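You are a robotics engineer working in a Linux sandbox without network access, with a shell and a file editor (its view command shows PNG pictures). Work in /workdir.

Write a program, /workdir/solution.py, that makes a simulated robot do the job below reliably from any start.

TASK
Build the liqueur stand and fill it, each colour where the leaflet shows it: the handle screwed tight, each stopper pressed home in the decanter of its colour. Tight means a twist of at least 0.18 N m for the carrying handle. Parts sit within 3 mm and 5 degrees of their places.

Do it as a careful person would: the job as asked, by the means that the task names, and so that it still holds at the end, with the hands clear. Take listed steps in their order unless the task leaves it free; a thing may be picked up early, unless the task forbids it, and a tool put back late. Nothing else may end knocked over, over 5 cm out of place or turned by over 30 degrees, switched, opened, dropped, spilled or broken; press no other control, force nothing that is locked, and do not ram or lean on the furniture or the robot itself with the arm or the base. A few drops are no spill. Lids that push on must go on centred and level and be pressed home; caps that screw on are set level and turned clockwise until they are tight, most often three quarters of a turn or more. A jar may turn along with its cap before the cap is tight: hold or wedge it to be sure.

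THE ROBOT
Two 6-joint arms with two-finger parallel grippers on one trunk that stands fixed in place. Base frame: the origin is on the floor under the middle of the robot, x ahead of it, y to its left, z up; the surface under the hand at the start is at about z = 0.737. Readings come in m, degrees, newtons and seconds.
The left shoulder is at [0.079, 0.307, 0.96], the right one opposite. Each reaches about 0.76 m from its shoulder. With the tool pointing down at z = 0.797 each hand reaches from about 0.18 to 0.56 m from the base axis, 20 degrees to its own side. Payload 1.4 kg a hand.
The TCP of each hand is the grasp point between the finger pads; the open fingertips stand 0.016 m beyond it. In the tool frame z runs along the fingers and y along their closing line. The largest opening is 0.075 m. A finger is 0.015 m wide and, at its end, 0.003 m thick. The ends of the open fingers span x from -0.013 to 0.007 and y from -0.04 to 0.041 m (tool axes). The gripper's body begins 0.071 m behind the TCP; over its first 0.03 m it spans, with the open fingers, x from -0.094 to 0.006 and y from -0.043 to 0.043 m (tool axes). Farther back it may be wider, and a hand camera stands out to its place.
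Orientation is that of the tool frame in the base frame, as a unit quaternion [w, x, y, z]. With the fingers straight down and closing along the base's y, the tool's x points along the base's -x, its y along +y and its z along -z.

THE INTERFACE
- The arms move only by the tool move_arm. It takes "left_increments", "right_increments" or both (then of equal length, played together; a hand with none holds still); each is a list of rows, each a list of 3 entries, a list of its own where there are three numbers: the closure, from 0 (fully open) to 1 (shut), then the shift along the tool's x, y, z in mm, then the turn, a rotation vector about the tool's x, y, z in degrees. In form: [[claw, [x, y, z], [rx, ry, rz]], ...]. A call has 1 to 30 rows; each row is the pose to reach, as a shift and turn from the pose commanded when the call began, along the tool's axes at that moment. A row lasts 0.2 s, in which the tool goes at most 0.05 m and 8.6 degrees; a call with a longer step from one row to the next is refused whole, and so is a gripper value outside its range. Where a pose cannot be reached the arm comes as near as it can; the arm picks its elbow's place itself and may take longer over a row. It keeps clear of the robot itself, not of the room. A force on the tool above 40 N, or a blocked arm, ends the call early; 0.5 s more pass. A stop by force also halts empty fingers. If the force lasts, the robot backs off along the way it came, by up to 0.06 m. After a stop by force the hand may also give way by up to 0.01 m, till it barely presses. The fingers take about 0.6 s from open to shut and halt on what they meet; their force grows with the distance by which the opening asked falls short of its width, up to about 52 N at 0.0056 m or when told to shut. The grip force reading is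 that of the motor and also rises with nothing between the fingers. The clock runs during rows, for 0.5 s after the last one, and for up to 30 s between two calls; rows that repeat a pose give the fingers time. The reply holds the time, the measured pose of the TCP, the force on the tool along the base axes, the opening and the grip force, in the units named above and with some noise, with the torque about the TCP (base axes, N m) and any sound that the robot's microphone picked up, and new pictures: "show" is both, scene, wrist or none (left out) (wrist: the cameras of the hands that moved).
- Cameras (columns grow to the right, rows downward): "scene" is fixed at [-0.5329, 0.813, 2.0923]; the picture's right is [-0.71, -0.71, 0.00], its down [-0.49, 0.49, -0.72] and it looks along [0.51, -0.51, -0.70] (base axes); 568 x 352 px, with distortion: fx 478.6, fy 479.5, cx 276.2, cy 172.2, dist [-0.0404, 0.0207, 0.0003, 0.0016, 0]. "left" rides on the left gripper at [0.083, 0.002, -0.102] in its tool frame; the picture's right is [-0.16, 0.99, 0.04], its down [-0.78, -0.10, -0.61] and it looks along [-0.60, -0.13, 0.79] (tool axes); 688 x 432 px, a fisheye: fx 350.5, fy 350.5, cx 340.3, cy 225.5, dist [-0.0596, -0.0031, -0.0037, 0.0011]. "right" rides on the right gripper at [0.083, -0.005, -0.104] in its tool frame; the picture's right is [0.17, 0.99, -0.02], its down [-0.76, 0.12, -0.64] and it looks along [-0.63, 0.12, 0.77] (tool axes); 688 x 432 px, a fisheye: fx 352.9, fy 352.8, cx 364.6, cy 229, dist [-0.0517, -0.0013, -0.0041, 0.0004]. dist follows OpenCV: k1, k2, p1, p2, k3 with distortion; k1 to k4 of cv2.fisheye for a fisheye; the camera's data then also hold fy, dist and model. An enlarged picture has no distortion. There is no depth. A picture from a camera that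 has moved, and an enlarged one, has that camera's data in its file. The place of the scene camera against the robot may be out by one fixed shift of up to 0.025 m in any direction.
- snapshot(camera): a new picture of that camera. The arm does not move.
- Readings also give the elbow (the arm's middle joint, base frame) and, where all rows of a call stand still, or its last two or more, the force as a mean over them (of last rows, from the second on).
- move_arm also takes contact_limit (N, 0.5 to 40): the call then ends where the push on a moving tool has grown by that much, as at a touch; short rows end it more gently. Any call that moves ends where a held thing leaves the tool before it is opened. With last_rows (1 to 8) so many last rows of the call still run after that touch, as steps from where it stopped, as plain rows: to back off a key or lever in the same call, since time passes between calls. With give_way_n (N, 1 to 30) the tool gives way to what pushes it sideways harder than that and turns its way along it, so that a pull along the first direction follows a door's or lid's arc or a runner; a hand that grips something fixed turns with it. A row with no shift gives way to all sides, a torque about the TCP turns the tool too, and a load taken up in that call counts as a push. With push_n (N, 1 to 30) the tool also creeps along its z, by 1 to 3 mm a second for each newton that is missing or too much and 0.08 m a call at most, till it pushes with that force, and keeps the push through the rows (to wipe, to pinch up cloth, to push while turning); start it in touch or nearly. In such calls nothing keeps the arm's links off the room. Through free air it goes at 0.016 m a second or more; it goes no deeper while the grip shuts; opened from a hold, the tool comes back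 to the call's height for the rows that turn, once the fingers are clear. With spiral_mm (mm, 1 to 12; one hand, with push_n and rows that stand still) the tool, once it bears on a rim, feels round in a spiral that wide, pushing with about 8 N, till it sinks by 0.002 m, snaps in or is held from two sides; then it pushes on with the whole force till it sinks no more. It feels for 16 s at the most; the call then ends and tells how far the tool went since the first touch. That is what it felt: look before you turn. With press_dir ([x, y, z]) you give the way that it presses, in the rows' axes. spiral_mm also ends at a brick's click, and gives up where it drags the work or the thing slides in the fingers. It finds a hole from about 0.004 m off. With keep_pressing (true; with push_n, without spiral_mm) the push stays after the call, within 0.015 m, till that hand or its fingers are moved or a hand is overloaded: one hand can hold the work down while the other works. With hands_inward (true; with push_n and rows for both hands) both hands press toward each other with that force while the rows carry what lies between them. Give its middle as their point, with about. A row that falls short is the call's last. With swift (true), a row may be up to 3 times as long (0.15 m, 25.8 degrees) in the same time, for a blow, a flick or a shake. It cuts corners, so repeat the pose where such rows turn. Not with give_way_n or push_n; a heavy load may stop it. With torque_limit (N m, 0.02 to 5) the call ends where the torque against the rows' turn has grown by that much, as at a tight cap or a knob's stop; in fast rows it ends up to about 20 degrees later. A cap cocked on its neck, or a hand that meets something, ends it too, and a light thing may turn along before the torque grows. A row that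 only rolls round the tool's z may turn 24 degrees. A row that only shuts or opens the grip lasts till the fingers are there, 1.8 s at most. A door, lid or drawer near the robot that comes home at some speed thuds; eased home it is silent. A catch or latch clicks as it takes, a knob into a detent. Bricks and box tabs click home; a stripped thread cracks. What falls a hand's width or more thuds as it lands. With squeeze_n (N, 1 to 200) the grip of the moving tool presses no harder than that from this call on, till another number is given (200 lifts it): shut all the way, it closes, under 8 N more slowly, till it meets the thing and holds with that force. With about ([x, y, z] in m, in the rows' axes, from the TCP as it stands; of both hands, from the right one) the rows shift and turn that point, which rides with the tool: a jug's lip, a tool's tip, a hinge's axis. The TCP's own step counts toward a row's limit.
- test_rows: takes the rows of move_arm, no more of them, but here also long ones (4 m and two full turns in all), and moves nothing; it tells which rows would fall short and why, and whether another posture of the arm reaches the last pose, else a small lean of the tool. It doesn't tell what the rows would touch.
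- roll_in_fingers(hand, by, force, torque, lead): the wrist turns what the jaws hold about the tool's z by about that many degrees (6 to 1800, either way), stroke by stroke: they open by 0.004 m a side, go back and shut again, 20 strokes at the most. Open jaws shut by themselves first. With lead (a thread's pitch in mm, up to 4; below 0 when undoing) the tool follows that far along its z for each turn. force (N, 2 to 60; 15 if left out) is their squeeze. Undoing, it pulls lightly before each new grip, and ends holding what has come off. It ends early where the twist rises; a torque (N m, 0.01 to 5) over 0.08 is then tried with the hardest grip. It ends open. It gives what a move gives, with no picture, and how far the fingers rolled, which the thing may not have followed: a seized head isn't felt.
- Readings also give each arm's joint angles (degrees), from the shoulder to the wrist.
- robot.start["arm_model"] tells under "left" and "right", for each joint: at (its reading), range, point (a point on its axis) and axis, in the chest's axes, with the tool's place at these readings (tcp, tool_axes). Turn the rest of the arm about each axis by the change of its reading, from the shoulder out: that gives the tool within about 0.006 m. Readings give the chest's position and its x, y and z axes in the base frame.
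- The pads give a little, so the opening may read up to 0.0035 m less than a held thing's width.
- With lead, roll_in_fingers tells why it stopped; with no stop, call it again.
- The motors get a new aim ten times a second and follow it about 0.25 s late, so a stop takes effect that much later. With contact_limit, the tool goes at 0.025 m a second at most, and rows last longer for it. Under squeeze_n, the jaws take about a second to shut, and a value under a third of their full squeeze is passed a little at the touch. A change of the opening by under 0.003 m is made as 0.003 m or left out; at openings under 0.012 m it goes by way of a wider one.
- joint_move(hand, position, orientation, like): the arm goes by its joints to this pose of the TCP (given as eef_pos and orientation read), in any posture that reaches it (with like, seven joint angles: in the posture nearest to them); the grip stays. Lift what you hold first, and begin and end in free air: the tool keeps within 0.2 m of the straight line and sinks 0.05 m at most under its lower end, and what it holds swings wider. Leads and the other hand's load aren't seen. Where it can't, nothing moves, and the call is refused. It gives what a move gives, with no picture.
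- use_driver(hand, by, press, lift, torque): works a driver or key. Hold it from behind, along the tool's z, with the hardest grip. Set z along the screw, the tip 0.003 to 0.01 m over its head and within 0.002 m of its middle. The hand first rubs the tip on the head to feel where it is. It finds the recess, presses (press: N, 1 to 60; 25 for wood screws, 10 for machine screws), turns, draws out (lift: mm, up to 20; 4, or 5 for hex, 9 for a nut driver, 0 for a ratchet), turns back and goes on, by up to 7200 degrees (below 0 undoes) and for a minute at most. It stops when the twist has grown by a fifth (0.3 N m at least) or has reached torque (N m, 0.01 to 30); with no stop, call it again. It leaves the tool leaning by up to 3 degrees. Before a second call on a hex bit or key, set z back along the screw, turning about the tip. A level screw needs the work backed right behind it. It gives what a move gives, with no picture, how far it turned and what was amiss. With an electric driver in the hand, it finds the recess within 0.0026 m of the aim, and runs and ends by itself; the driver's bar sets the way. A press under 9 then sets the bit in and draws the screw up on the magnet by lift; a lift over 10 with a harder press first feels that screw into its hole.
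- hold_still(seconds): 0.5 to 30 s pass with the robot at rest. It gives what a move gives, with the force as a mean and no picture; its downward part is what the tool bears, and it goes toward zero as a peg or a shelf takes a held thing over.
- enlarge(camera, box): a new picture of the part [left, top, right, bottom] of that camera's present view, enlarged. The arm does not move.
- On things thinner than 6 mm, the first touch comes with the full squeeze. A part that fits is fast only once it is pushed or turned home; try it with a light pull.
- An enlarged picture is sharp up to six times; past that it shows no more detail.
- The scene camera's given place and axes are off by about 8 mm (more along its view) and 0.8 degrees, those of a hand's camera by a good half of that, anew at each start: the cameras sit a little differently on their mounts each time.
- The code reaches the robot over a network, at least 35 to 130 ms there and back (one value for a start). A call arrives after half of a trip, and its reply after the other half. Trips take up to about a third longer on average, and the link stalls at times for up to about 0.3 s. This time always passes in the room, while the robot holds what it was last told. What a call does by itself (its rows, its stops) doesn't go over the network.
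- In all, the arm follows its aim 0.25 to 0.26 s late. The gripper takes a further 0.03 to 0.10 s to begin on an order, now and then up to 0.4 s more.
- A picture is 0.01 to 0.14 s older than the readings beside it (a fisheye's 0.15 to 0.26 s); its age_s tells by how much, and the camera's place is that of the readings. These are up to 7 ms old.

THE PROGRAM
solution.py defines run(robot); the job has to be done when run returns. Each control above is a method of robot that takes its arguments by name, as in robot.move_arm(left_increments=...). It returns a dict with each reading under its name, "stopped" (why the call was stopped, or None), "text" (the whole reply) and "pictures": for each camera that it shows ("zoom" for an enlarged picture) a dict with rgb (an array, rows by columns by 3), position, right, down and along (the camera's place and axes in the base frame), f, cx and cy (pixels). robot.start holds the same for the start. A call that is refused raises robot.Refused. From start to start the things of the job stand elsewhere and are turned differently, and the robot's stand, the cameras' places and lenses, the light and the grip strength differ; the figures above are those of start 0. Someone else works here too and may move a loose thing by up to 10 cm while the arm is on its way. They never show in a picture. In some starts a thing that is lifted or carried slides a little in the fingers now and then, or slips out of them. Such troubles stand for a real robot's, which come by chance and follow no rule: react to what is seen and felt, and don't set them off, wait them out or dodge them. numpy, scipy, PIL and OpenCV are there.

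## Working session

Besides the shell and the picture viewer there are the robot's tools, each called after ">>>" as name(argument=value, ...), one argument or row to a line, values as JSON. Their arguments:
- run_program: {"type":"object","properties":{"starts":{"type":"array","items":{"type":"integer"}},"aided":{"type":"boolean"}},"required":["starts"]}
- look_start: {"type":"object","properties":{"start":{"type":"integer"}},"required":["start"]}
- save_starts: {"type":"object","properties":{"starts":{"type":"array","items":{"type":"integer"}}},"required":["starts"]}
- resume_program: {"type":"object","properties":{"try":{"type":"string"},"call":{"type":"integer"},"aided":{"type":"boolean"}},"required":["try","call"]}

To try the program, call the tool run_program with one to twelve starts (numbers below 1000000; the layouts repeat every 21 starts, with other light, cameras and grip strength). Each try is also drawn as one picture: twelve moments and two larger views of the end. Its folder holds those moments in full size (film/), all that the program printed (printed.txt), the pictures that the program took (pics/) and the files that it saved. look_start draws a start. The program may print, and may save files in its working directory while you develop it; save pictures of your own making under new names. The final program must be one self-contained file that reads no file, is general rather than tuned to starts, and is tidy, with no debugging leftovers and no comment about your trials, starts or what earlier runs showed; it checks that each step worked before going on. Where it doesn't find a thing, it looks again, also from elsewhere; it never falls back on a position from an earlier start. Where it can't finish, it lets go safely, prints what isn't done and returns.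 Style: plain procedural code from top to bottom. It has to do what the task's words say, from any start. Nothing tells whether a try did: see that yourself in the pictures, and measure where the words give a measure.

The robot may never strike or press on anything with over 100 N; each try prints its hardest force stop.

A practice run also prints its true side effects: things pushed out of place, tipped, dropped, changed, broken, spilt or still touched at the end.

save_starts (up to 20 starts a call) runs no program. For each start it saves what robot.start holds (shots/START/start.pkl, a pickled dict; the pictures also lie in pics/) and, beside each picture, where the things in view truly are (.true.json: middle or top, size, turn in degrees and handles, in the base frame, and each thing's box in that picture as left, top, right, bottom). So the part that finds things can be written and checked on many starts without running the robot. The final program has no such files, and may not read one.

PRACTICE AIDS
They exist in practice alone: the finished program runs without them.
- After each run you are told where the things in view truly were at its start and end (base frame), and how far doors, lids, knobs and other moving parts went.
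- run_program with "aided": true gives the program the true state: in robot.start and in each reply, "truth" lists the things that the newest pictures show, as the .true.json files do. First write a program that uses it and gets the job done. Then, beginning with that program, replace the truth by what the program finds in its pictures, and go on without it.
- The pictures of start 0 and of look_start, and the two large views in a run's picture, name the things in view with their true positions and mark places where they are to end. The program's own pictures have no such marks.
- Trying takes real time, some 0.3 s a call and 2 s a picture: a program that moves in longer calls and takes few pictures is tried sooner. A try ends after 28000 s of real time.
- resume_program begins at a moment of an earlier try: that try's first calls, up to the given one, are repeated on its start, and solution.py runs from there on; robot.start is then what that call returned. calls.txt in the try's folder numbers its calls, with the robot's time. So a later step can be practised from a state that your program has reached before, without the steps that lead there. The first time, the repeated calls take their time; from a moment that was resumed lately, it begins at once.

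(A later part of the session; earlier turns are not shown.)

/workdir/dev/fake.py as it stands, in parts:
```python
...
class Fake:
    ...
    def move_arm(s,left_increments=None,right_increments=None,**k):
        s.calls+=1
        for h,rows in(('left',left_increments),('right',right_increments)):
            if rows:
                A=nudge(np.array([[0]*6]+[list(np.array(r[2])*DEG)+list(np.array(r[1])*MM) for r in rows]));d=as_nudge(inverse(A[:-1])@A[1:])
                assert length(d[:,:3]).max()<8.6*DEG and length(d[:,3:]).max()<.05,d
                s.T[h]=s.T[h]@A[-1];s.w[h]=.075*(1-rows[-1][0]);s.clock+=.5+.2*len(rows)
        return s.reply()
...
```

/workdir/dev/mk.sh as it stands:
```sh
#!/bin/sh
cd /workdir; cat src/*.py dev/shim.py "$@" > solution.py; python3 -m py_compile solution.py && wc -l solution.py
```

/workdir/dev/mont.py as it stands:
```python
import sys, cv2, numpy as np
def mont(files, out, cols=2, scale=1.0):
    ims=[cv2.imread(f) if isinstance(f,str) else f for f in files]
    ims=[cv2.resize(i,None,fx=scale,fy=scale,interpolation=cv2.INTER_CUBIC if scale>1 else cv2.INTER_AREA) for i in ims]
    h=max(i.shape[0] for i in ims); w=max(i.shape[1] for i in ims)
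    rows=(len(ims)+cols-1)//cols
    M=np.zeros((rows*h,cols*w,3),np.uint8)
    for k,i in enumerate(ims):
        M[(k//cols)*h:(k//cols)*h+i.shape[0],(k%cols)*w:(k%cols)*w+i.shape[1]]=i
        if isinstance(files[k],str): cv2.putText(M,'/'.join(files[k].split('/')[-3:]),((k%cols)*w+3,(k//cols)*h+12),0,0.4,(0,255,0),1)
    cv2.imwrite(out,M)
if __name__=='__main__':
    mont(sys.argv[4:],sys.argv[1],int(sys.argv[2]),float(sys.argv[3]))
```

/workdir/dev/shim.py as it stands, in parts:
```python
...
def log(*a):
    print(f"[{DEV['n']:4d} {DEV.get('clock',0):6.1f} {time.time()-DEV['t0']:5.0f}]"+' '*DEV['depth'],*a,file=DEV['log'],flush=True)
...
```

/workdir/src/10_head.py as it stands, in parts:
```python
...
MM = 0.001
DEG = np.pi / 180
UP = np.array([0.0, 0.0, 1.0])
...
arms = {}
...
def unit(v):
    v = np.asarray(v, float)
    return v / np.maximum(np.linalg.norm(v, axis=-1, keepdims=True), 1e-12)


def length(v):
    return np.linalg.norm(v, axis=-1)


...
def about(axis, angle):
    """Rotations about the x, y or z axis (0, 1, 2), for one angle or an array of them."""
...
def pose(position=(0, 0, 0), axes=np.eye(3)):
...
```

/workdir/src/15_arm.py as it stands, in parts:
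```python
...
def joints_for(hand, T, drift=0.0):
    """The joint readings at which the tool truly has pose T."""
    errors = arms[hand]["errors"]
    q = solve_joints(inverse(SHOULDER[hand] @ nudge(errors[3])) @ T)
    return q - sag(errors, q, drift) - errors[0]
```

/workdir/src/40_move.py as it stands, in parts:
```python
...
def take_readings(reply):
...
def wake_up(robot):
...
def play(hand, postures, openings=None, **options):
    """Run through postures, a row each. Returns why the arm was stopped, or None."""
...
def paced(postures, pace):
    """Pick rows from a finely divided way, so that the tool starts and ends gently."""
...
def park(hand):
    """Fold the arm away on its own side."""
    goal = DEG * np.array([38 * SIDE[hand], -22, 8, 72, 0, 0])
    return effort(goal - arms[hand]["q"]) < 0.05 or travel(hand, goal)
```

```bash
cd /workdir/runs/009_start0 && sed -n '/CHECKPOINT calibrated/,$p' log.txt | grep -v travel | cut -c1-5,19-200 | head -34; echo ......; sed -n '/PLAN plate/,$p' log.txt | grep -v travel | cut -c1-5,19-200; echo; sed -n '/PLAN plate/,$p' ../009_start3/log.txt | grep -v travel | cut -c1-5,19-200
```

```text
[  68] CHECKPOINT calibrated 68
[  68] PLAN pillar 0.6638226105779099 [-0.  0. -1.]
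[  69] CHECKPOINT before pillar 69
[  69] > pick right pillar [320.03  11.49 774.69] 0.01493 0.02793
[  71]    fit measure pillar 0.79/397 d [2.17 0.58 0.07] axis [-0.04  0.14 57.3 ] foot [322.22  12.01   0.07]
[  72]    glide r [-1.67  2.94 -0.67] miss [0.43 0.45 0.88] [ 0.19  0.07 -0.17] F [-2.4 -4.6  1.2] [ 0.02 -0.01  0.02] w 28.1 
[  73]    glide r [ -0.43  -0.45 -43.88] miss [-1.29  0.89  0.24] [0.05 0.12 0.09] F [ 0.3 -0.2  1.1] [-0.02  0.03  0.04] w 28.1 
[  74]    fit measure pillar 0.76/488 d [-0.93  1.09 -0.7 ] axis [ 0.1   0.06 57.3 ] foot [321.23  13.13  -0.63]
[  75]    glide r [ 0.38  0.19 -2.93] miss [-0.35 -0.11 -0.17] [-0.04 -0.03 -0.01] F [ 0.7 -0.8  1.1] [-0.01  0.07  0.02] w 28.1 
[  77]    fit measure_in_hand pillar 0.74/287 d [-0.29  0.06 -0.09] axis [-0.08 -0.09 57.3 ] foot [321.02  13.26  -0.72]
[  78]    glide r [ 0.08  0.13 45.21] miss [ 0.15  1.05 -2.45] [-0.42  0.12  0.02] F [-3.5 -4.6 -0.5] [ 0.03 -0.05  0.06] w 14.6 
[  79]    fit measure_in_hand pillar 0.74/292 d [ 0.11 -0.42  0.52] axis [ 0.29  0.39 57.29] foot [321.14  13.71  42.56]
[  79] < pick True cpu 0.5
[  79] CHECKPOINT holding pillar 79
[  79] > put_in right base (-103,-68) 22.3 10.3 0.02793
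[  82]    fit measure_in_hand pillar 0.66/284 d [-0.07  0.19 -0.21] axis [-0.4  -0.15 57.29] foot [ 525.13 -146.97   52.82]
[  83]    fit measure_stand base 0.76/78 d [ 1.16  0.6  -0.2 ] axis [ 0.08  0.07 57.3 ] foot [459.6  -46.26  -0.2 ]
[  84]    glide r [  0.92  -2.65 -25.86] miss [-1.33 -1.38 -0.73] [-0.26  0.58 -0.1 ] F [-2.8  0.   0.3] [-0.01  0.   -0.03] w 14.6 
[  85]    glide r [1.33 1.38 0.73] miss [ 0.74 -0.95 -1.09] [-0.17  0.32  0.37] F [-8.7 -2.7 -0.6] [ 0.01 -0.05 -0.02] w 14.6 
[  86]    glide r [-0.74  0.95  1.09] miss [-0.47 -1.56 -0.47] [ 0.   -0.07 -0.07] F [-1.3 -1.8 -2.2] [-0.02 -0.02  0.  ] w 14.6 
[  87]    glide r [0.47 1.56 0.47] miss [ 1.31 -0.13  0.89] [ 0.16 -0.44  0.04] F [-5.7 -2.6 -0.3] [ 0.04 -0.08  0.02] w 14.6 
[  88]    glide r [-1.31  0.13 -0.89] miss [-0.02  0.88 -0.14] [ 0.   -0.08 -0.33] F [-10.4  -4.5   1.2] [-0.02 -0.05  0.04] w 14.6 
[  89]    fit measure_in_hand pillar 0.71/287 d [0.08 0.12 0.49] axis [-0.16  0.   57.3 ] foot [ 525.95 -148.71   27.32]
[  90]    fit measure_stand base 0.80/68 d [ 0.21  0.62 -0.1 ] axis [-0.    0.13 57.3 ] foot [459.81 -45.71  -0.3 ]
[  91]    glide r [ 0.39 -0.31 -3.44] miss [-0.13  0.48  1.24] [-0.13  0.16  0.09] F [-6.2 -3.1 -0.3] [ 0.01 -0.02 -0.03] w 14.6 
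[  92]    glide r [ 0.13 -0.48 -1.24] miss [-0.84  0.23  0.25] [-0.2   0.32  0.18] F [0.5 0.  1. ] [0.01 0.   0.02] w 14.6 
[  93]    glide r [ 0.84 -0.23 -0.25] miss [-1.51 -0.07 -2.04] [-0.01  0.08  0.09] F [5.6 3.5 0.2] [-0.02  0.02 -0.01] w 14.6 
[  94]    glide r [1.51 0.07 2.04] miss [1.88 0.27 1.67] [ 0.17 -0.28  0.04] F [-5.8 -2.7  0.3] [-0.02 -0.03  0.  ] w 14.6 
[  95]    glide r [-1.88 -0.27 -1.67] miss [-1.66 -1.29 -1.96] [0.02 0.14 0.05] F [-0.9 -0.1 -0.5] [-0.04 -0.03  0.01] w 14.6 
[  96]    glide r [ 1.66  1.29 -2.02] miss [ 1.06 -0.16  2.31] [ 0.12 -0.1  -0.21] F [-6.8 -3.2  0.3] [ 0.   -0.06  0.06] w 14.6 
[  97]    glide r [-1.06  0.16 -6.29] miss [-1.01 -0.27 -0.6 ] [-0.06  0.2  -0.33] F [1.7 0.5 0. ] [-0.03 -0.02  0.05] w 14.6 
[  98]    glide r [ 1.01  0.27 -4.38] miss [-0.49 -0.07  0.23] [-0.13  0.35 -0.1 ] F [-6.2 -2.8 -0.2] [-0.03  0.   -0.03] w 14.6 
[  99]    glide r [ 0.49  0.07 -2.22] miss [-0.52 -0.39  1.71] [-0.17 -0.13 -0.11] F [6.1 2.7 4.4] [ 0.03  0.13 -0.02] w 14.6 
[ 100]    fit measure_in_hand pillar 0.70/266 d [-0.09 -0.12 -0.89] axis [-0.09  0.24 57.3 ] foot [ 525.69 -149.66    9.78]
......
[ 202] PLAN plate 0.10229130903479403 [ 0.33  0.07 -0.94]
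[ 202] CHECKPOINT before plate 202
[ 202] > pick left plate [500.03 251.06 770.14] 0.05873 0.06973
[ 204]    fit measure plate 0.86/285 d [ 5.06 -1.71 -0.18] axis [ 0.06  0.09 57.3 ] foot [508.34 250.07  20.82]
[ 205]    glide l [ 7.46 -0.81 -0.95] miss [1.87 1.12 1.68] [ 0.26 -0.3   0.08] F [-3.6  0.1 -0.2] [-0.05  0.    0.02] w 70.1 
[ 206]    glide l [-1.87 -1.12 -1.68] miss [-0.67  0.33 -0.37] [ 0.05  0.01 -0.33] F [ 0.8 -1.   0.1] [0.01 0.02 0.  ] w 70.1 
[ 207]    glide l [  0.67  -0.33 -42.63] miss [0.15 0.11 1.28] [-0.04  0.12  0.01] F [ 1.1 -0.4  1.6] [-0.03  0.05 -0.06] w 70.1 
[ 208]    fit measure plate 0.80/287 d [-0.3   0.87 -0.56] axis [ 0.21 -0.04 57.3 ] foot [508.04 250.94  20.26]
[ 209]    glide l [-0.43  0.74 -3.83] miss [-0.68 -0.45 -1.36] [-0.15  0.09  0.06] F [ 2.7 -0.3 -2.2] [ 0.02 -0.09  0.04] w 70.1 
[ 210]    glide l [0.68 0.45 1.36] miss [-0.17  0.04 -1.06] [-0.15  0.09  0.08] F [-1.7  0.3  0. ] [-0.02 -0.02  0.04] w 70.1 
[ 211]    glide l [ 0.17 -0.04  1.06] miss [-0.56 -0.06 -0.86] [-0.15  0.09  0.09] F [-0.3  0.8 -0.4] [-0.01  0.01 -0.02] w 70.1 
[ 212]    glide l [0.56 0.06 0.86] miss [-0.41  0.2  -0.28] [0.04 0.12 0.1 ] F [ 0.2  0.1 -1.9] [0.   0.   0.01] w 70.1 
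[ 214]    fit measure_in_hand plate 0.76/282 d [ 0.36 -0.55  0.37] axis [ 0.19  0.02 57.3 ] foot [508.4  250.39  20.63]
[ 215]    glide l [-1.17 -0.12 43.88] miss [-0.63  0.77 -1.86] [ 0.3   0.29 -0.25] F [-3.8  0.4 -2.7] [-0.04 -0.07 -0.03] w 54.7 
[ 216]    fit measure_in_hand plate 0.76/282 d [-0.01  0.34  0.43] axis [ 0.47 -0.24 57.29] foot [506.54 251.43  63.06]
[ 216] < pick True cpu 0.3
[ 216] CHECKPOINT holding plate 216
[ 216] > put_in left base (0,0) 66.8 49.5 0.06973
[ 219]    fit measure_in_hand plate 0.79/281 d [-0.29 -0.19 -0.33] axis [-0.27  0.29 57.29] foot [461.1  -48.77  97.32]
[ 220]    fit measure_stand base 0.60/106 d [0.77 1.81 0.12] axis [ 0.07 -0.03 57.3 ] foot [460.23 -45.16   0.1 ]
[ 221]    glide l [ -0.83   3.56 -25.75] miss [-2.76  2.09 -2.96] [ 0.47  0.08 -0.03] F [ 4.9 -4.8 -1.1] [-0.01  0.04  0.04] w 54.7 
[ 222]    glide l [ 2.76 -2.09  2.96] miss [ 1.3  -0.71  1.7 ] [ 0.12 -0.18  0.01] F [-5.2  4.5  0.2] [-0.01 -0.05  0.01] w 54.7 
[ 223]    glide l [-1.3   0.71 -1.7 ] miss [-1.02  1.27 -2.14] [0.14 0.39 0.08] F [ 3.9 -4.8 -0.7] [ 0.04 -0.01 -0.03] w 54.7 
[ 224]    glide l [ 1.02 -1.27  2.14] miss [ 0.08  0.43 -0.27] [-0.07 -0.15 -0.25] F [ 4.1 -4.4 -1.1] [ 0.03  0.04 -0.01] w 54.7 
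[ 225]    fit measure_in_hand plate 0.77/279 d [ 0.21 -0.1  -0.02] axis [-0.16  0.1  57.3 ] foot [460.55 -44.85  71.28]
[ 226]    fit measure_stand base 0.53/46 d [-0.66 -1.98  0.49] axis [ 0.18  0.04 57.3 ] foot [459.47 -47.16   0.59]
[ 227]    glide l [-1.05 -2.33 -2.22] miss [ 0.91 -0.    2.77] [-0.06 -0.16 -0.12] F [-4.6  5.5 -0.9] [ 0.    0.   -0.04] w 54.7 
[ 228]    glide l [-0.91  0.   -2.77] miss [-0.36  0.69 -0.83] [ 0.18  0.07 -0.11] F [ 1.4 -0.6 -1.4] [0.02 0.01 0.02] w 54.7 
[ 229]    glide l [ 0.36 -0.69  0.83] miss [-0.39 -0.1  -0.93] [-0.01 -0.04  0.32] F [-0.6  0.8 -0.9] [-0.01  0.02 -0.01] w 54.7 
[ 230]    glide l [0.39 0.1  0.93] miss [ 0.95 -0.87 -0.23] [-0.18 -0.18 -0.08] F [-9.5  9.2 -1.4] [-0.03 -0.02 -0.04] w 54.7 
[ 231]    glide l [-0.95  0.87  0.23] miss [ 1.04 -0.9   0.27] [-0.15 -0.19 -0.2 ] F [ 1.6 -2.3  0. ] [ 0.06 -0.04  0.02] w 54.7 
[ 232]    glide l [-1.04  0.9  -4.25] miss [-0.52 -0.13  1.67] [0.07 0.26 0.02] F [-4.7  3.3 -0.9] [ 0.01 -0.04 -0.03] w 54.7 
[ 233]    glide l [ 0.52  0.13 -5.65] miss [-1.07  1.7  -1.23] [0.25 0.39 0.13] F [ 0.6 -1.9 -0.4] [ 0.08  0.01 -0.02] w 54.7 
[ 234]    glide l [ 1.07 -1.7  -9.02] miss [-0.35  0.84 -0.58] [-0.01  0.07  0.28] F [ 5.6 -6.6  0.3] [0.24 0.08 0.04] w 54.7 
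[ 235]    glide l [ 0.35 -0.84 -1.41] miss [0.25 0.27 1.22] [-0.16 -0.08 -0.14] F [-10.    8.   -1.2] [ 0.01 -0.03  0.06] w 54.7 
[ 236]    fit measure_in_hand plate 0.74/249 d [-0.18 -0.25 -0.24] axis [ 0.13  0.06 57.3 ] foot [459.54 -47.17  49.83]
[ 238]    glide l [ 0.  0. 45.] miss [ 0.08 -1.21 -3.45] [-0.2  -0.12 -0.02] F [-0.7  1.1 -1.4] [-0.04 -0.02 -0.02] w 69.6 
[ 239]    fit measure plate 0.88/307 d [-0.6   0.25  0.65] axis [ 0.11  0.03 57.3 ] foot [458.87 -46.91  50.49]
[ 239] < put_in True cpu 0.6
[ 239] PLAN handle 4.06961713906006 [ 0.5   0.02 -0.87]
[ 240] CHECKPOINT before handle 240
[ 240] > pick right handle [ 553.04 -611.29  767.  ] 0.03184 0.04484
[ 242]    fit measure handle 0.34/278 d [-4.7  -9.63 -0.06] axis [  1.11 -57.28   0.26] foot [ 551.79 -517.19   15.6 ]
[ 242]    fit measure handle 0.31/313 d [-4.85 -9.39  0.22] axis [  1.06 -57.29   0.33] foot [ 551.68 -516.96   15.81]
[ 242]    fit measure handle 0.31/319 d [-4.65 -9.26 -0.23] axis [  1.13 -57.28   0.12] foot [ 551.81 -516.82   15.57]
[ 242] < pick False cpu 0.2
[ 242] CHECKPOINT end 242
[ 242] END cpu 12.277166365

[ 191] PLAN plate 0.9762026712441685 [ 0.76  0.05 -0.64]
[ 191] CHECKPOINT before plate 191
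[ 191] > pick left plate [468.98 288.47 776.95] 0.05845 0.06945
[ 194]    fit measure plate 0.78/278 d [ 3.68 -0.98 -0.29] axis [-0.05 -0.04 57.3 ] foot [475.27 287.67  23.71]
[ 195]    glide l [ 7.17 -0.98 -0.6 ] miss [-0.57  1.67  0.53] [ 0.19 -0.09  0.25] F [-1.   0.3  1.5] [0.02 0.04 0.02] w 69.1 
[ 196]    glide l [  0.57  -1.67 -43.53] miss [-0.35  0.48  1.11] [0.19 0.03 0.08] F [-2.1  0.1  2.3] [ 0.03  0.04 -0.01] w 69.1 
[ 197]    fit measure plate 0.74/273 d [ 0.27  0.96 -0.32] axis [-0.26 -0.05 57.3 ] foot [475.55 288.63  23.39]
[ 198]    glide l [ 0.61  0.48 -3.44] miss [ 0.14 -0.77 -0.03] [-0.14 -0.05 -0.13] F [-0.4 -0.1  3.2] [ 0.05  0.06 -0.03] w 69.1 
[ 199]    glide l [-0.14  0.77  0.03] miss [ 0.17 -0.55 -0.36] [-0.06 -0.04 -0.14] F [-3.9  1.3  2.9] [-0.1  -0.1  -0.01] w 69.1 
[ 200]    glide l [-0.17  0.55  0.36] miss [ 0.26  0.07 -0.15] [-0.03 -0.14  0.17] F [-1.5  0.8  0.3] [ 0.   -0.03 -0.05] w 69.1 
[ 202]    fit measure_in_hand plate 0.67/308 d [-1.24 -0.34  0.91] axis [-1.01 -0.17 57.29] foot [474.35 288.29  24.3 ]
[ 203]    glide l [-0.83 -0.19 44.14] miss [-3.77  0.35 -4.26] [0.07 0.87 0.16] F [ 1.1  0.3 -3.2] [-0.01 -0.06 -0.05] w 54.6 
[ 204]    fit measure_in_hand plate 0.48/260 d [3.45 0.79 1.61] axis [ 0.77 -1.35 57.27] foot [473.08 289.3   65.77]
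[ 204] < pick True cpu 0.4
[ 204] CHECKPOINT holding plate 204
[ 204] > put_in left base (0,0) 66.8 49.5 0.06945
[ 208]    fit measure_in_hand plate 0.44/265 d [ 0.75 -2.66  0.49] axis [-0.18 -0.43 57.29] foot [ 517.98 -117.23   97.22]
[ 209]    fit measure_stand base 0.77/141 d [-0.87  0.59 -0.58] axis [ 0.02  0.02 57.3 ] foot [ 515.66 -114.9    -0.25]
[ 210]    glide l [ -2.14   2.39 -26.42] miss [-1.42 -2.16  0.35] [0.21 0.05 0.07] F [-2.5  0.7  0.5] [0.03 0.02 0.04] w 54.6 
[ 211]    glide l [ 1.42  2.16 -0.35] miss [ 0.03 -0.53 -0.73] [0.18 0.08 0.15] F [-5.1  2.7  0.5] [0.02 0.01 0.03] w 54.6 
[ 212]    fit measure_in_hand plate 0.47/272 d [ 0.55 -2.15  0.09] axis [ 0.15 -0.22 57.3 ] foot [ 516.25 -117.56   70.18]
[ 213]    fit measure_stand base 0.37/130 d [0.14 0.11 0.05] axis [ 0.07  0.06 57.3 ] foot [ 515.76 -114.83   -0.2 ]
[ 214]    glide l [-0.32  2.73 -2.35] miss [ 0.79 -0.81  0.23] [-0.38 -0.17 -0.16] F [-1.5  0.7  0.5] [ 0.01 -0.02 -0.03] w 54.6 
[ 215]    glide l [-0.79  0.81 -0.23] miss [ 0.71 -0.67  0.13] [-0.38 -0.18 -0.14] F [-0.7  1.4 -1.3] [ 0.03 -0.04  0.03] w 54.6 
[ 216]    glide l [-0.71  0.67 -0.13] miss [ 0.71 -0.67  0.13] [-0.38 -0.18 -0.14] F [-0.9  0.7 -0.6] [-0.01 -0.04 -0.01] w 54.6 
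[ 217]    glide l [-0.71  0.67 -0.13] miss [-0.39  1.33  0.46] [ 0.41  0.35 -0.02] F [-0.4  0.5  0. ] [-0.04 -0.01  0.  ] w 54.6 
[ 218]    glide l [ 0.39 -1.33 -0.46] miss [-0.05  0.76  0.28] [-0.03 -0.04 -0.07] F [ 4.2 -1.9  0.7] [ 0.06 -0.01  0.01] w 54.6 
[ 219]    glide l [ 0.05 -0.76 -4.24] miss [ 1.   -0.34  3.31] [-0.26 -0.36 -0.14] F [ 1.6 -0.6  2.2] [0.05 0.05 0.01] w 54.6 
[ 220]    glide l [-1.    0.34 -7.27] miss [ 2.1  -2.25  5.89] [-0.96 -0.55  0.01] F [-1.2  1.4  6.3] [ 0.06 -0.05  0.05] w 54.6 
[ 221]    glide l [ -2.1    2.25 -16.09] miss [ 3.64 -3.56 11.13] [-1.07 -1.19 -0.65] F [-10.    7.8  18.8] [ 0.95 -0.95  0.27] w 54.6 
[ 222]    glide l [ -3.64   3.56 -13.11] miss [ 2.05 -4.36 10.58] [-1.51 -1.16 -0.62] F [-5.3  6.4 26.7] [ 1.65 -0.51  0.05] w 54.6 
[ 223]    fit measure_in_hand plate 0.42/266 d [-0.21 -1.04 -1.59] axis [-0.98  1.75 57.26] foot [ 517.44 -120.38   57.03]
[ 225]    glide l [ 0.  0. 45.] miss [ -8.57  10.59 -20.35] [3.89 3.52 1.12] F [ 8.7 -5.4 -1.6] [ 0.07  0.02 -0.04] w 69.0 
[ 226]    fit measure plate 0.65/251 d [-0.88  2.87  0.1 ] axis [-0.22 -0.   57.3 ] foot [ 514.79 -112.03   48.86]
[ 226] < put_in True cpu 0.6
[ 226] PLAN handle inf 
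[ 226] CHECKPOINT end 226
[ 226] END cpu 9.928687536
```

```bash
cd /workdir/dev && python3 show.py a 6 .42 '009_0:(55<n<85 or n>180) and kind!=""' 
```

```text
31
```

View /workdir/v/a.png

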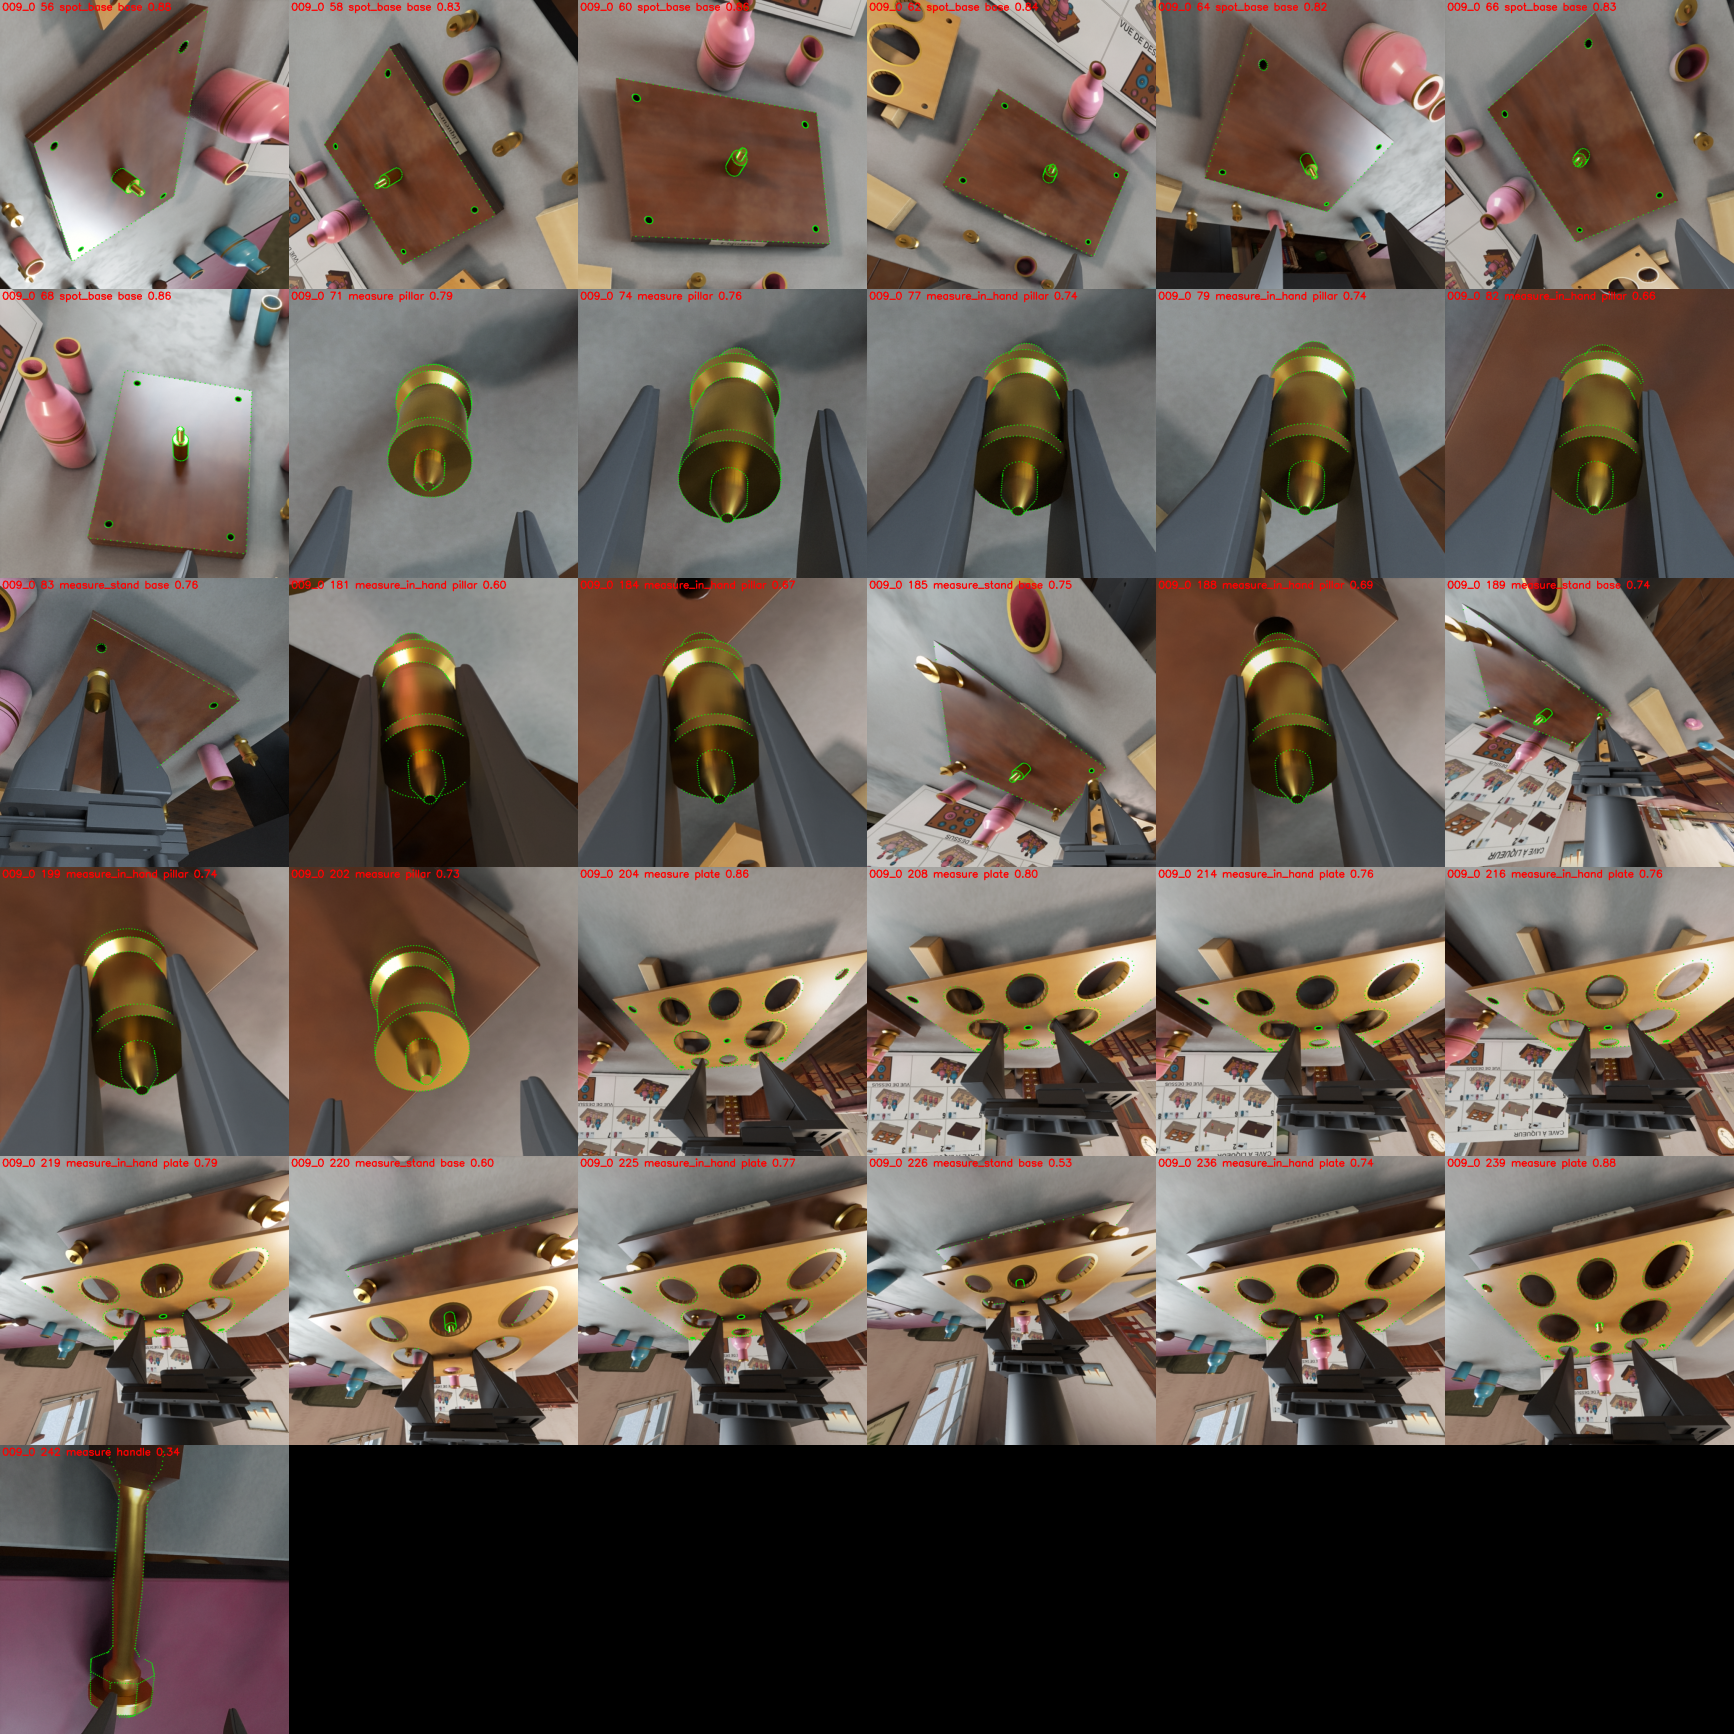

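```bash
cd /workdir/dev && cat > x3.py <<'E'
def main(robot):
    wake_up(robot);rng=np.random.default_rng(1);D=[]
    def P(h): return arms[h]['read'][:3,3].copy()
    def mv(h,d,n,hold,tag,**k):
        R=arms[h]['read'][:3,:3];p=P(h);l=R.T@d/MM
        rows=[[0,(l*min(1,(i+1)/n)).tolist(),[0,0,0]] for i in range(n+hold)]
        q=arms[h]['q'];r=robot.move_arm(**{h+'_increments':rows},**k);take_readings(r)
        log(tag,n,hold,'cmd',d*1000,'went',(P(h)-p)*1000,'err',(P(h)-p-d)*1000,'F',arms[h]['force']);D.append((tag,h,n,hold,d,P(h)-p))
    def wait(h,s):
        p=P(h);take_readings(robot.hold_still(seconds=s));log('   wait',s,(P(h)-p)*1000,'F',arms[h]['force'])
    for h,p,tilt in(('right',(.5,-.15,.93),15),('left',(.55,.1,.93),40)):
        T=pose(p,about(1,np.pi-tilt*DEG));play(h,paced(np.linspace(arms[h]['q'],joints_for(h,T),40),1))
        for _ in range(4): wait(h,.5)
        for _ in range(3): mv(h,np.zeros(3),1,0,'zero')
        for s in(1,1,1,-1,-1,-1,1,-1,1,-1): mv(h,np.array([s*MM,0,0]),1,1,'x1')
        for _ in range(3): wait(h,1)
        for hold in(0,2,6,14):
            for i in range(4):
                d=unit(rng.normal(size=3))*.025
                for s in(1,-1): mv(h,d*s,3,hold,'big')
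        for n,hold in((1,0),(2,1),(6,0),(2,10)):
            for i in range(8): mv(h,unit(rng.normal(size=3))*.0015,n,hold,'small')
        for n in(8,20):
            for i in range(3):
                for s in(1,-1): mv(h,UP*.025*s,n,0,'slow')
        for i in range(3):
            for s in(1,-1): mv(h,UP*.025*s,3,0,'contact',contact_limit=8)
        park(h)
    import collections;G=collections.defaultdict(list)
    for tag,h,n,hold,d,w in D: G[tag,h,n,hold].append((length(w-d),(w-d)@unit(d)))
    for k,v in G.items(): print(k,(np.sqrt(np.mean(np.array(v)[:,0]**2))*1000).round(2),(np.mean(np.array(v)[:,1])*1000).round(2))
E
./mk.sh dev/x3.py
```

```text
1323 solution.py
```

>>> run_program(
  starts=[0],
  aided=true,
)

```text
start 0: the program ran to its end; ended at 402 s after 208 calls; force stops 0; side effects: none; picture: runs/010_start0/film.png
truly, at the start (base frame, m): liqueur stand base middle [0.467, -0.036, 0.771], turned -89.0 degrees; brass pillar middle [0.402, 0.407, 0.761], turned -72.0 degrees; brass pillar middle [0.289, 0.084, 0.761], turned 51.0 degrees; brass pillar middle [0.328, 0.021, 0.761], turned -171.0 degrees; brass pillar middle [0.307, -0.105, 0.761], turned -133.0 degrees; gallery plate middle [0.509, 0.263, 0.76], turned 103.0 degrees; opaline glass middle [0.408, -0.342, 0.765], turned 113.0 degrees; opaline glass middle [0.365, -0.295, 0.765], turned 34.0 degrees; opaline glass middle [0.621, -0.451, 0.765], turned -155.0 degrees; opaline glass middle [0.332, -0.371, 0.765], turned -56.0 degrees; opaline glass middle [0.613, -0.141, 0.765], turned 146.0 degrees; opaline glass middle [0.32, -0.063, 0.765], turned -49.0 degrees; opaline decanter middle [0.699, -0.434, 0.796], turned 141.0 degrees; opaline decanter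 middle [0.598, -0.034, 0.796], turned 175.0 degrees; carrying handle middle [0.571, -0.555, 0.753], turned -87.0 degrees; stopper middle [0.283, 0.41, 0.75], turned -74.0 degrees
truly, at the end (base frame, m): liqueur stand base middle [0.467, -0.036, 0.771], turned -89.0 degrees; brass pillar middle [0.402, 0.407, 0.761], turned -72.0 degrees; brass pillar middle [0.289, 0.084, 0.761], turned 51.0 degrees; brass pillar middle [0.328, 0.021, 0.761], turned -171.0 degrees; brass pillar middle [0.307, -0.105, 0.761], turned -133.0 degrees; gallery plate middle [0.509, 0.263, 0.76], turned 103.0 degrees; opaline glass middle [0.408, -0.342, 0.765], turned 113.0 degrees; opaline glass middle [0.365, -0.295, 0.765], turned 34.0 degrees; opaline glass middle [0.621, -0.451, 0.765], turned -155.0 degrees; opaline glass middle [0.332, -0.371, 0.765], turned -56.0 degrees; opaline glass middle [0.613, -0.141, 0.765], turned 146.0 degrees; opaline glass middle [0.32, -0.063, 0.765], turned -49.0 degrees; opaline decanter middle [0.699, -0.434, 0.796], turned 141.0 degrees; opaline decanter middle [0.598, -0.034, 0.796], turned 175.0 degrees; carrying handle middle [0.571, -0.555, 0.753], turned -87.0 degrees; stopper middle [0.283, 0.41, 0.75], turned -74.0 degrees
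('zero', 'right', 1, 0) 0.0 0.0
('x1', 'right', 1, 1) 1.05 -0.07
('big', 'right', 3, 0) 2.25 0.66
('big', 'right', 3, 2) 1.86 0.78
('big', 'right', 3, 6) 2.3 0.56
('big', 'right', 3, 14) 2.04 -0.23
('small', 'right', 1, 0) 1.25 -0.24
('small', 'right', 2, 1) 1.04 -0.48
('small', 'right', 6, 0) 1.64 -0.02
('small', 'right', 2, 10) 0.87 -0.07
('slow', 'right', 8, 0) 1.01 0.42
('slow', 'right', 20, 0) 2.0 1.18
('contact', 'right', 3, 0) 20.08 -18.25
('zero', 'left', 1, 0) 0.0 0.0
('x1', 'left', 1, 1) 1.17 0.05
('big', 'left', 3, 0) 2.34 -1.39
('big', 'left', 3, 2) 2.54 0.57
('big', 'left', 3, 6) 2.3 -0.11
('big', 'left', 3, 14) 2.0 0.65
('small', 'left', 1, 0) 1.08 -0.23
('small', 'left', 2, 1) 1.25 -0.44
('small', 'left', 6, 0) 1.27 0.05
('small', 'left', 2, 10) 0.93 -0.07
('slow', 'left', 8, 0) 2.37 -2.1
('slow', 'left', 20, 0) 2.55 -2.17
('contact', 'left', 3, 0) 14.25 -9.43
```

```bash
cd /workdir/runs/010_start0 && grep -v REPLY log.txt | cut -c7-13,20-200 | awk 'NR<=20 || (NR>=45 && NR<=60) || (NR>=77 && NR<=102)'
```

```text
   3.2     wait 0.5 [-0.4 -0.2 -1.5] F [ 0.4  0.2 -0.2]
   4.3     wait 0.5 [0. 0. 0.] F [-0.1 -0.5 -0.5]
   5.3     wait 0.5 [0. 0. 0.] F [-0.3 -0.2 -1.5]
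   6.4     wait 0.5 [0. 0. 0.] F [-0.5 -0.3 -0.5]
   7.2  zero 1 0 cmd [0. 0. 0.] went [0. 0. 0.] err [0. 0. 0.] F [-0.2  0.2 -0.6]
   7.9  zero 1 0 cmd [0. 0. 0.] went [0. 0. 0.] err [0. 0. 0.] F [-0.1 -0.4 -1.2]
   8.7  zero 1 0 cmd [0. 0. 0.] went [0. 0. 0.] err [0. 0. 0.] F [-0.3  0.1 -0.9]
   9.7  x1 1 1 cmd [1. 0. 0.] went [ 1.8 -0.2  1.4] err [ 0.8 -0.2  1.4] F [-5.6 -1.1 -1.1]
  10.6  x1 1 1 cmd [1. 0. 0.] went [ 1.3 -0.5  0.7] err [ 0.3 -0.5  0.7] F [-5.5 -2.1 -2.3]
  11.6  x1 1 1 cmd [1. 0. 0.] went [ 0.5  0.2 -0.5] err [-0.5  0.2 -0.5] F [-4.5 -1.3 -1.9]
  12.6  x1 1 1 cmd [-1.  0.  0.] went [0. 0. 0.] err [1. 0. 0.] F [-5.  -1.9 -1.7]
  13.5  x1 1 1 cmd [-1.  0.  0.] went [-1.   0.5 -0.3] err [-0.   0.5 -0.3] F [3.4 1.2 1.2]
  14.5  x1 1 1 cmd [-1.  0.  0.] went [-2.3 -1.  -0.8] err [-1.3 -1.  -0.8] F [6.2 1.4 1.2]
  15.4  x1 1 1 cmd [1. 0. 0.] went [ 0.9 -0.1  0.6] err [-0.1 -0.1  0.6] F [-3.1 -2.1 -0.4]
  16.4  x1 1 1 cmd [-1.  0.  0.] went [-0.1  0.   0. ] err [0.9 0.  0. ] F [1.1 0.2 0.6]
  17.4  x1 1 1 cmd [1. 0. 0.] went [0. 0. 0.] err [-1.  0.  0.] F [ 2.   1.  -0.3]
  18.4  x1 1 1 cmd [-1.  0.  0.] went [-1.4  0.2 -0.2] err [-0.4  0.2 -0.2] F [6.2 1.3 0.8]
  19.9     wait 1 [ 0.   0.  -0.2] F [4.9 2.2 1.1]
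  21.5     wait 1 [0. 0. 0.] F [ 5.8  2.5 -0.4]
  23.0     wait 1 [0. 0. 0.] F [5.4 1.8 2.2]
  68.2  big 3 14 cmd [ -7.41 -23.75   2.41] went [ -6.6 -24.1   2.8] err [ 0.81 -0.35  0.39] F [4.4 2.3 0.9]
  72.2  big 3 14 cmd [ 7.41 23.75 -2.41] went [ 8.9 23.8 -1.3] err [1.49 0.05 1.11] F [-5.3 -2.1 -1.7]
  76.1  big 3 14 cmd [  1.93 -21.78 -12.12] went [ -0.2 -21.5 -13.8] err [-2.13  0.28 -1.68] F [4.3 2.3 1. ]
  80.1  big 3 14 cmd [-1.93 21.78 12.12] went [-1.  22.1 13.6] err [0.93 0.32 1.48] F [-5.3 -2.7 -1.6]
  84.1  big 3 14 cmd [ -1.89 -24.79  -2.58] went [ -2.4 -23.8  -4.5] err [-0.51  0.99 -1.92] F [6.9 2.3 1.5]
  88.0  big 3 14 cmd [ 1.89 24.79  2.58] went [ 3.1 24.8  4.3] err [1.21 0.01 1.72] F [-5.  -1.6 -2. ]
  92.0  big 3 14 cmd [  4.62   1.72 -24.51] went [  4.7   1.6 -23.9] err [ 0.08 -0.12  0.61] F [-0.5 -0.9  0.8]
  96.0  big 3 14 cmd [-4.62 -1.72 24.51] went [-5.1 -2.4 21.7] err [-0.48 -0.68 -2.81] F [ 0.5 -0.3 -2.6]
  96.7  small 1 0 cmd [0.8  1.2  0.43] went [0.8 1.1 3. ] err [ 0.   -0.1   2.57] F [-5.2 -1.4 -1.2]
  97.5  small 1 0 cmd [-1.02  0.91 -0.62] went [-0.3  0.8  0.1] err [ 0.72 -0.11  0.72] F [-1.5 -0.8  0.2]
  98.2  small 1 0 cmd [ 0.79 -0.97  0.83] went [ 0.4 -0.6 -0.1] err [-0.39  0.37 -0.93] F [-9.6 -3.2 -3.2]
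  99.0  small 1 0 cmd [-0.02 -1.45 -0.37] went [-0.7 -1.8 -0.9] err [-0.68 -0.35 -0.53] F [4.  1.7 2.1]
  99.8  small 1 0 cmd [ 0.08  0.4  -1.44] went [-0.2  0.8 -0.8] err [-0.28  0.4   0.64] F [-4.  -0.1 -1.1]
 100.5  small 1 0 cmd [-1.36  0.25 -0.57] went [-1.3  0.3 -1.8] err [ 0.06  0.05 -1.23] F [6.3 2.7 1. ]
 101.3  small 1 0 cmd [ 0.19  0.62 -1.35] went [ 0.1  0.5 -0.8] err [-0.09 -0.12  0.55] F [4.9 1.3 1.2]
 102.1  small 1 0 cmd [ 0.3   1.43 -0.35] went [ 0.1  0.9 -0.1] err [-0.2  -0.53  0.25] F [-6.3 -3.  -1.7]
 128.5  small 2 10 cmd [ 0.7  -0.7  -1.13] went [ 0.2 -1.2 -1.6] err [-0.5  -0.5  -0.47] F [-4.5 -1.4 -1.5]
 131.5  small 2 10 cmd [ 0.33  1.36 -0.54] went [ 0.2  0.8 -0.2] err [-0.13 -0.56  0.34] F [-5.4 -1.  -0.3]
 134.4  small 2 10 cmd [-1.16  0.55 -0.78] went [-1.4  0.  -1.8] err [-0.24 -0.55 -1.02] F [5.  1.1 1. ]
 137.4  small 2 10 cmd [-0.93 -0.64  0.98] went [-1.3 -0.7  0.5] err [-0.37 -0.06 -0.48] F [5.7 1.6 0.7]
 140.4  small 2 10 cmd [-1.16  0.8  -0.51] went [-1.5  0.5 -0.5] err [-0.34 -0.3   0.01] F [4.9 2.  1.1]
 143.3  small 2 10 cmd [-0.97 -0.37 -1.09] went [-0.5  0.  -0.1] err [0.47 0.37 0.99] F [5.4 0.8 2.2]
 146.3  small 2 10 cmd [ 0.01 -1.08 -1.05] went [ 0.  -0.7 -1.1] err [-0.01  0.38 -0.05] F [3.5 2.2 1.5]
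 149.3  small 2 10 cmd [ 1.5  -0.05 -0.06] went [2.1 0.5 0.8] err [0.6  0.55 0.86] F [-5.1 -1.8 -0.9]
 151.4  slow 8 0 cmd [ 0.  0. 25.] went [-0.2 -0.7 24.2] err [-0.2 -0.7 -0.8] F [-2.9 -1.2 -1.6]
 153.6  slow 8 0 cmd [ -0.  -0. -25.] went [ -0.4   0.1 -25.7] err [-0.4  0.1 -0.7] F [5.2 1.7 0.8]
 155.8  slow 8 0 cmd [ 0.  0. 25.] went [-0.1  0.2 25.8] err [-0.1  0.2  0.8] F [-4.4 -2.1 -0.8]
 157.9  slow 8 0 cmd [ -0.  -0. -25.] went [  0.4   0.  -24.8] err [0.4 0.  0.2] F [-5.7 -2.  -1.4]
 160.1  slow 8 0 cmd [ 0.  0. 25.] went [-0.1  0.3 25.5] err [-0.1  0.3  0.5] F [-7.1 -3.1 -3.8]
 162.2  slow 8 0 cmd [ -0.  -0. -25.] went [ -0.9  -0.2 -26.5] err [-0.9 -0.2 -1.5] F [4.6 0.5 1. ]
 167.0  slow 20 0 cmd [ 0.  0. 25.] went [ 1.3 -0.3 26.8] err [ 1.3 -0.3  1.8] F [7.6 2.7 2.4]
 171.6  slow 20 0 cmd [ -0.  -0. -25.] went [ -0.9   0.  -26.1] err [-0.9  0.  -1.1] F [5.3 1.8 1.3]
 176.2  slow 20 0 cmd [ 0.  0. 25.] went [-0.1  0.6 24.6] err [-0.1  0.6 -0.4] F [-1.6  0.1 -1.2]
 180.7  slow 20 0 cmd [ -0.  -0. -25.] went [ -0.4  -0.1 -25.4] err [-0.4 -0.1 -0.4] F [4.7 0.9 1.8]
 185.3  slow 20 0 cmd [ 0.  0. 25.] went [ 1.5  0.1 27.3] err [1.5 0.1 2.3] F [-7.6 -2.8 -3. ]
 189.8  slow 20 0 cmd [ -0.  -0. -25.] went [ -1.9  -1.2 -26.9] err [-1.9 -1.2 -1.9] F [5.2 2.5 0.4]
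 190.8  contact 3 0 cmd [ 0.  0. 25.] went [-0.5  0.4  0.5] err [ -0.5   0.4 -24.5] F [ 3.2  1.2 -0.3]
 192.0  contact 3 0 cmd [ -0.  -0. -25.] went [ 0.8 -0.1 -5. ] err [ 0.8 -0.1 20. ] F [-2.1 -0.5 -1.5]
 193.3  contact 3 0 cmd [ 0.  0. 25.] went [0.5 0.1 9.9] err [  0.5   0.1 -15.1] F [-8.9 -3.2 -3.9]
 194.3  contact 3 0 cmd [ -0.  -0. -25.] went [ 0.5  0.3 -1.2] err [ 0.5  0.3 23.8] F [-10.3  -3.4  -1.5]
 196.3  contact 3 0 cmd [ 0.  0. 25.] went [-0.3  0.6 23.8] err [-0.3  0.6 -1.2] F [ 1.2 -0.1  0.8]
 197.2  contact 3 0 cmd [ -0.  -0. -25.] went [ 0.3 -0.5 -0.1] err [ 0.3 -0.5 24.9] F [-2.7 -0.7 -1.4]
```

```bash
cd /workdir/dev && python3 show.py a 4 .68 '008_1:by=="survey_pic" and n>0' '008_14:by=="survey_pic"' ; python3 show.py b 4 .68 '008_1:by=="leaflet_pic"' '008_4:by=="leaflet_pic"' '008_7:by=="leaflet_pic"' '008_11:by=="leaflet_pic"' '008_16:by=="leaflet_pic"' '008_17:by=="leaflet_pic"'
```

```text
16
12
```

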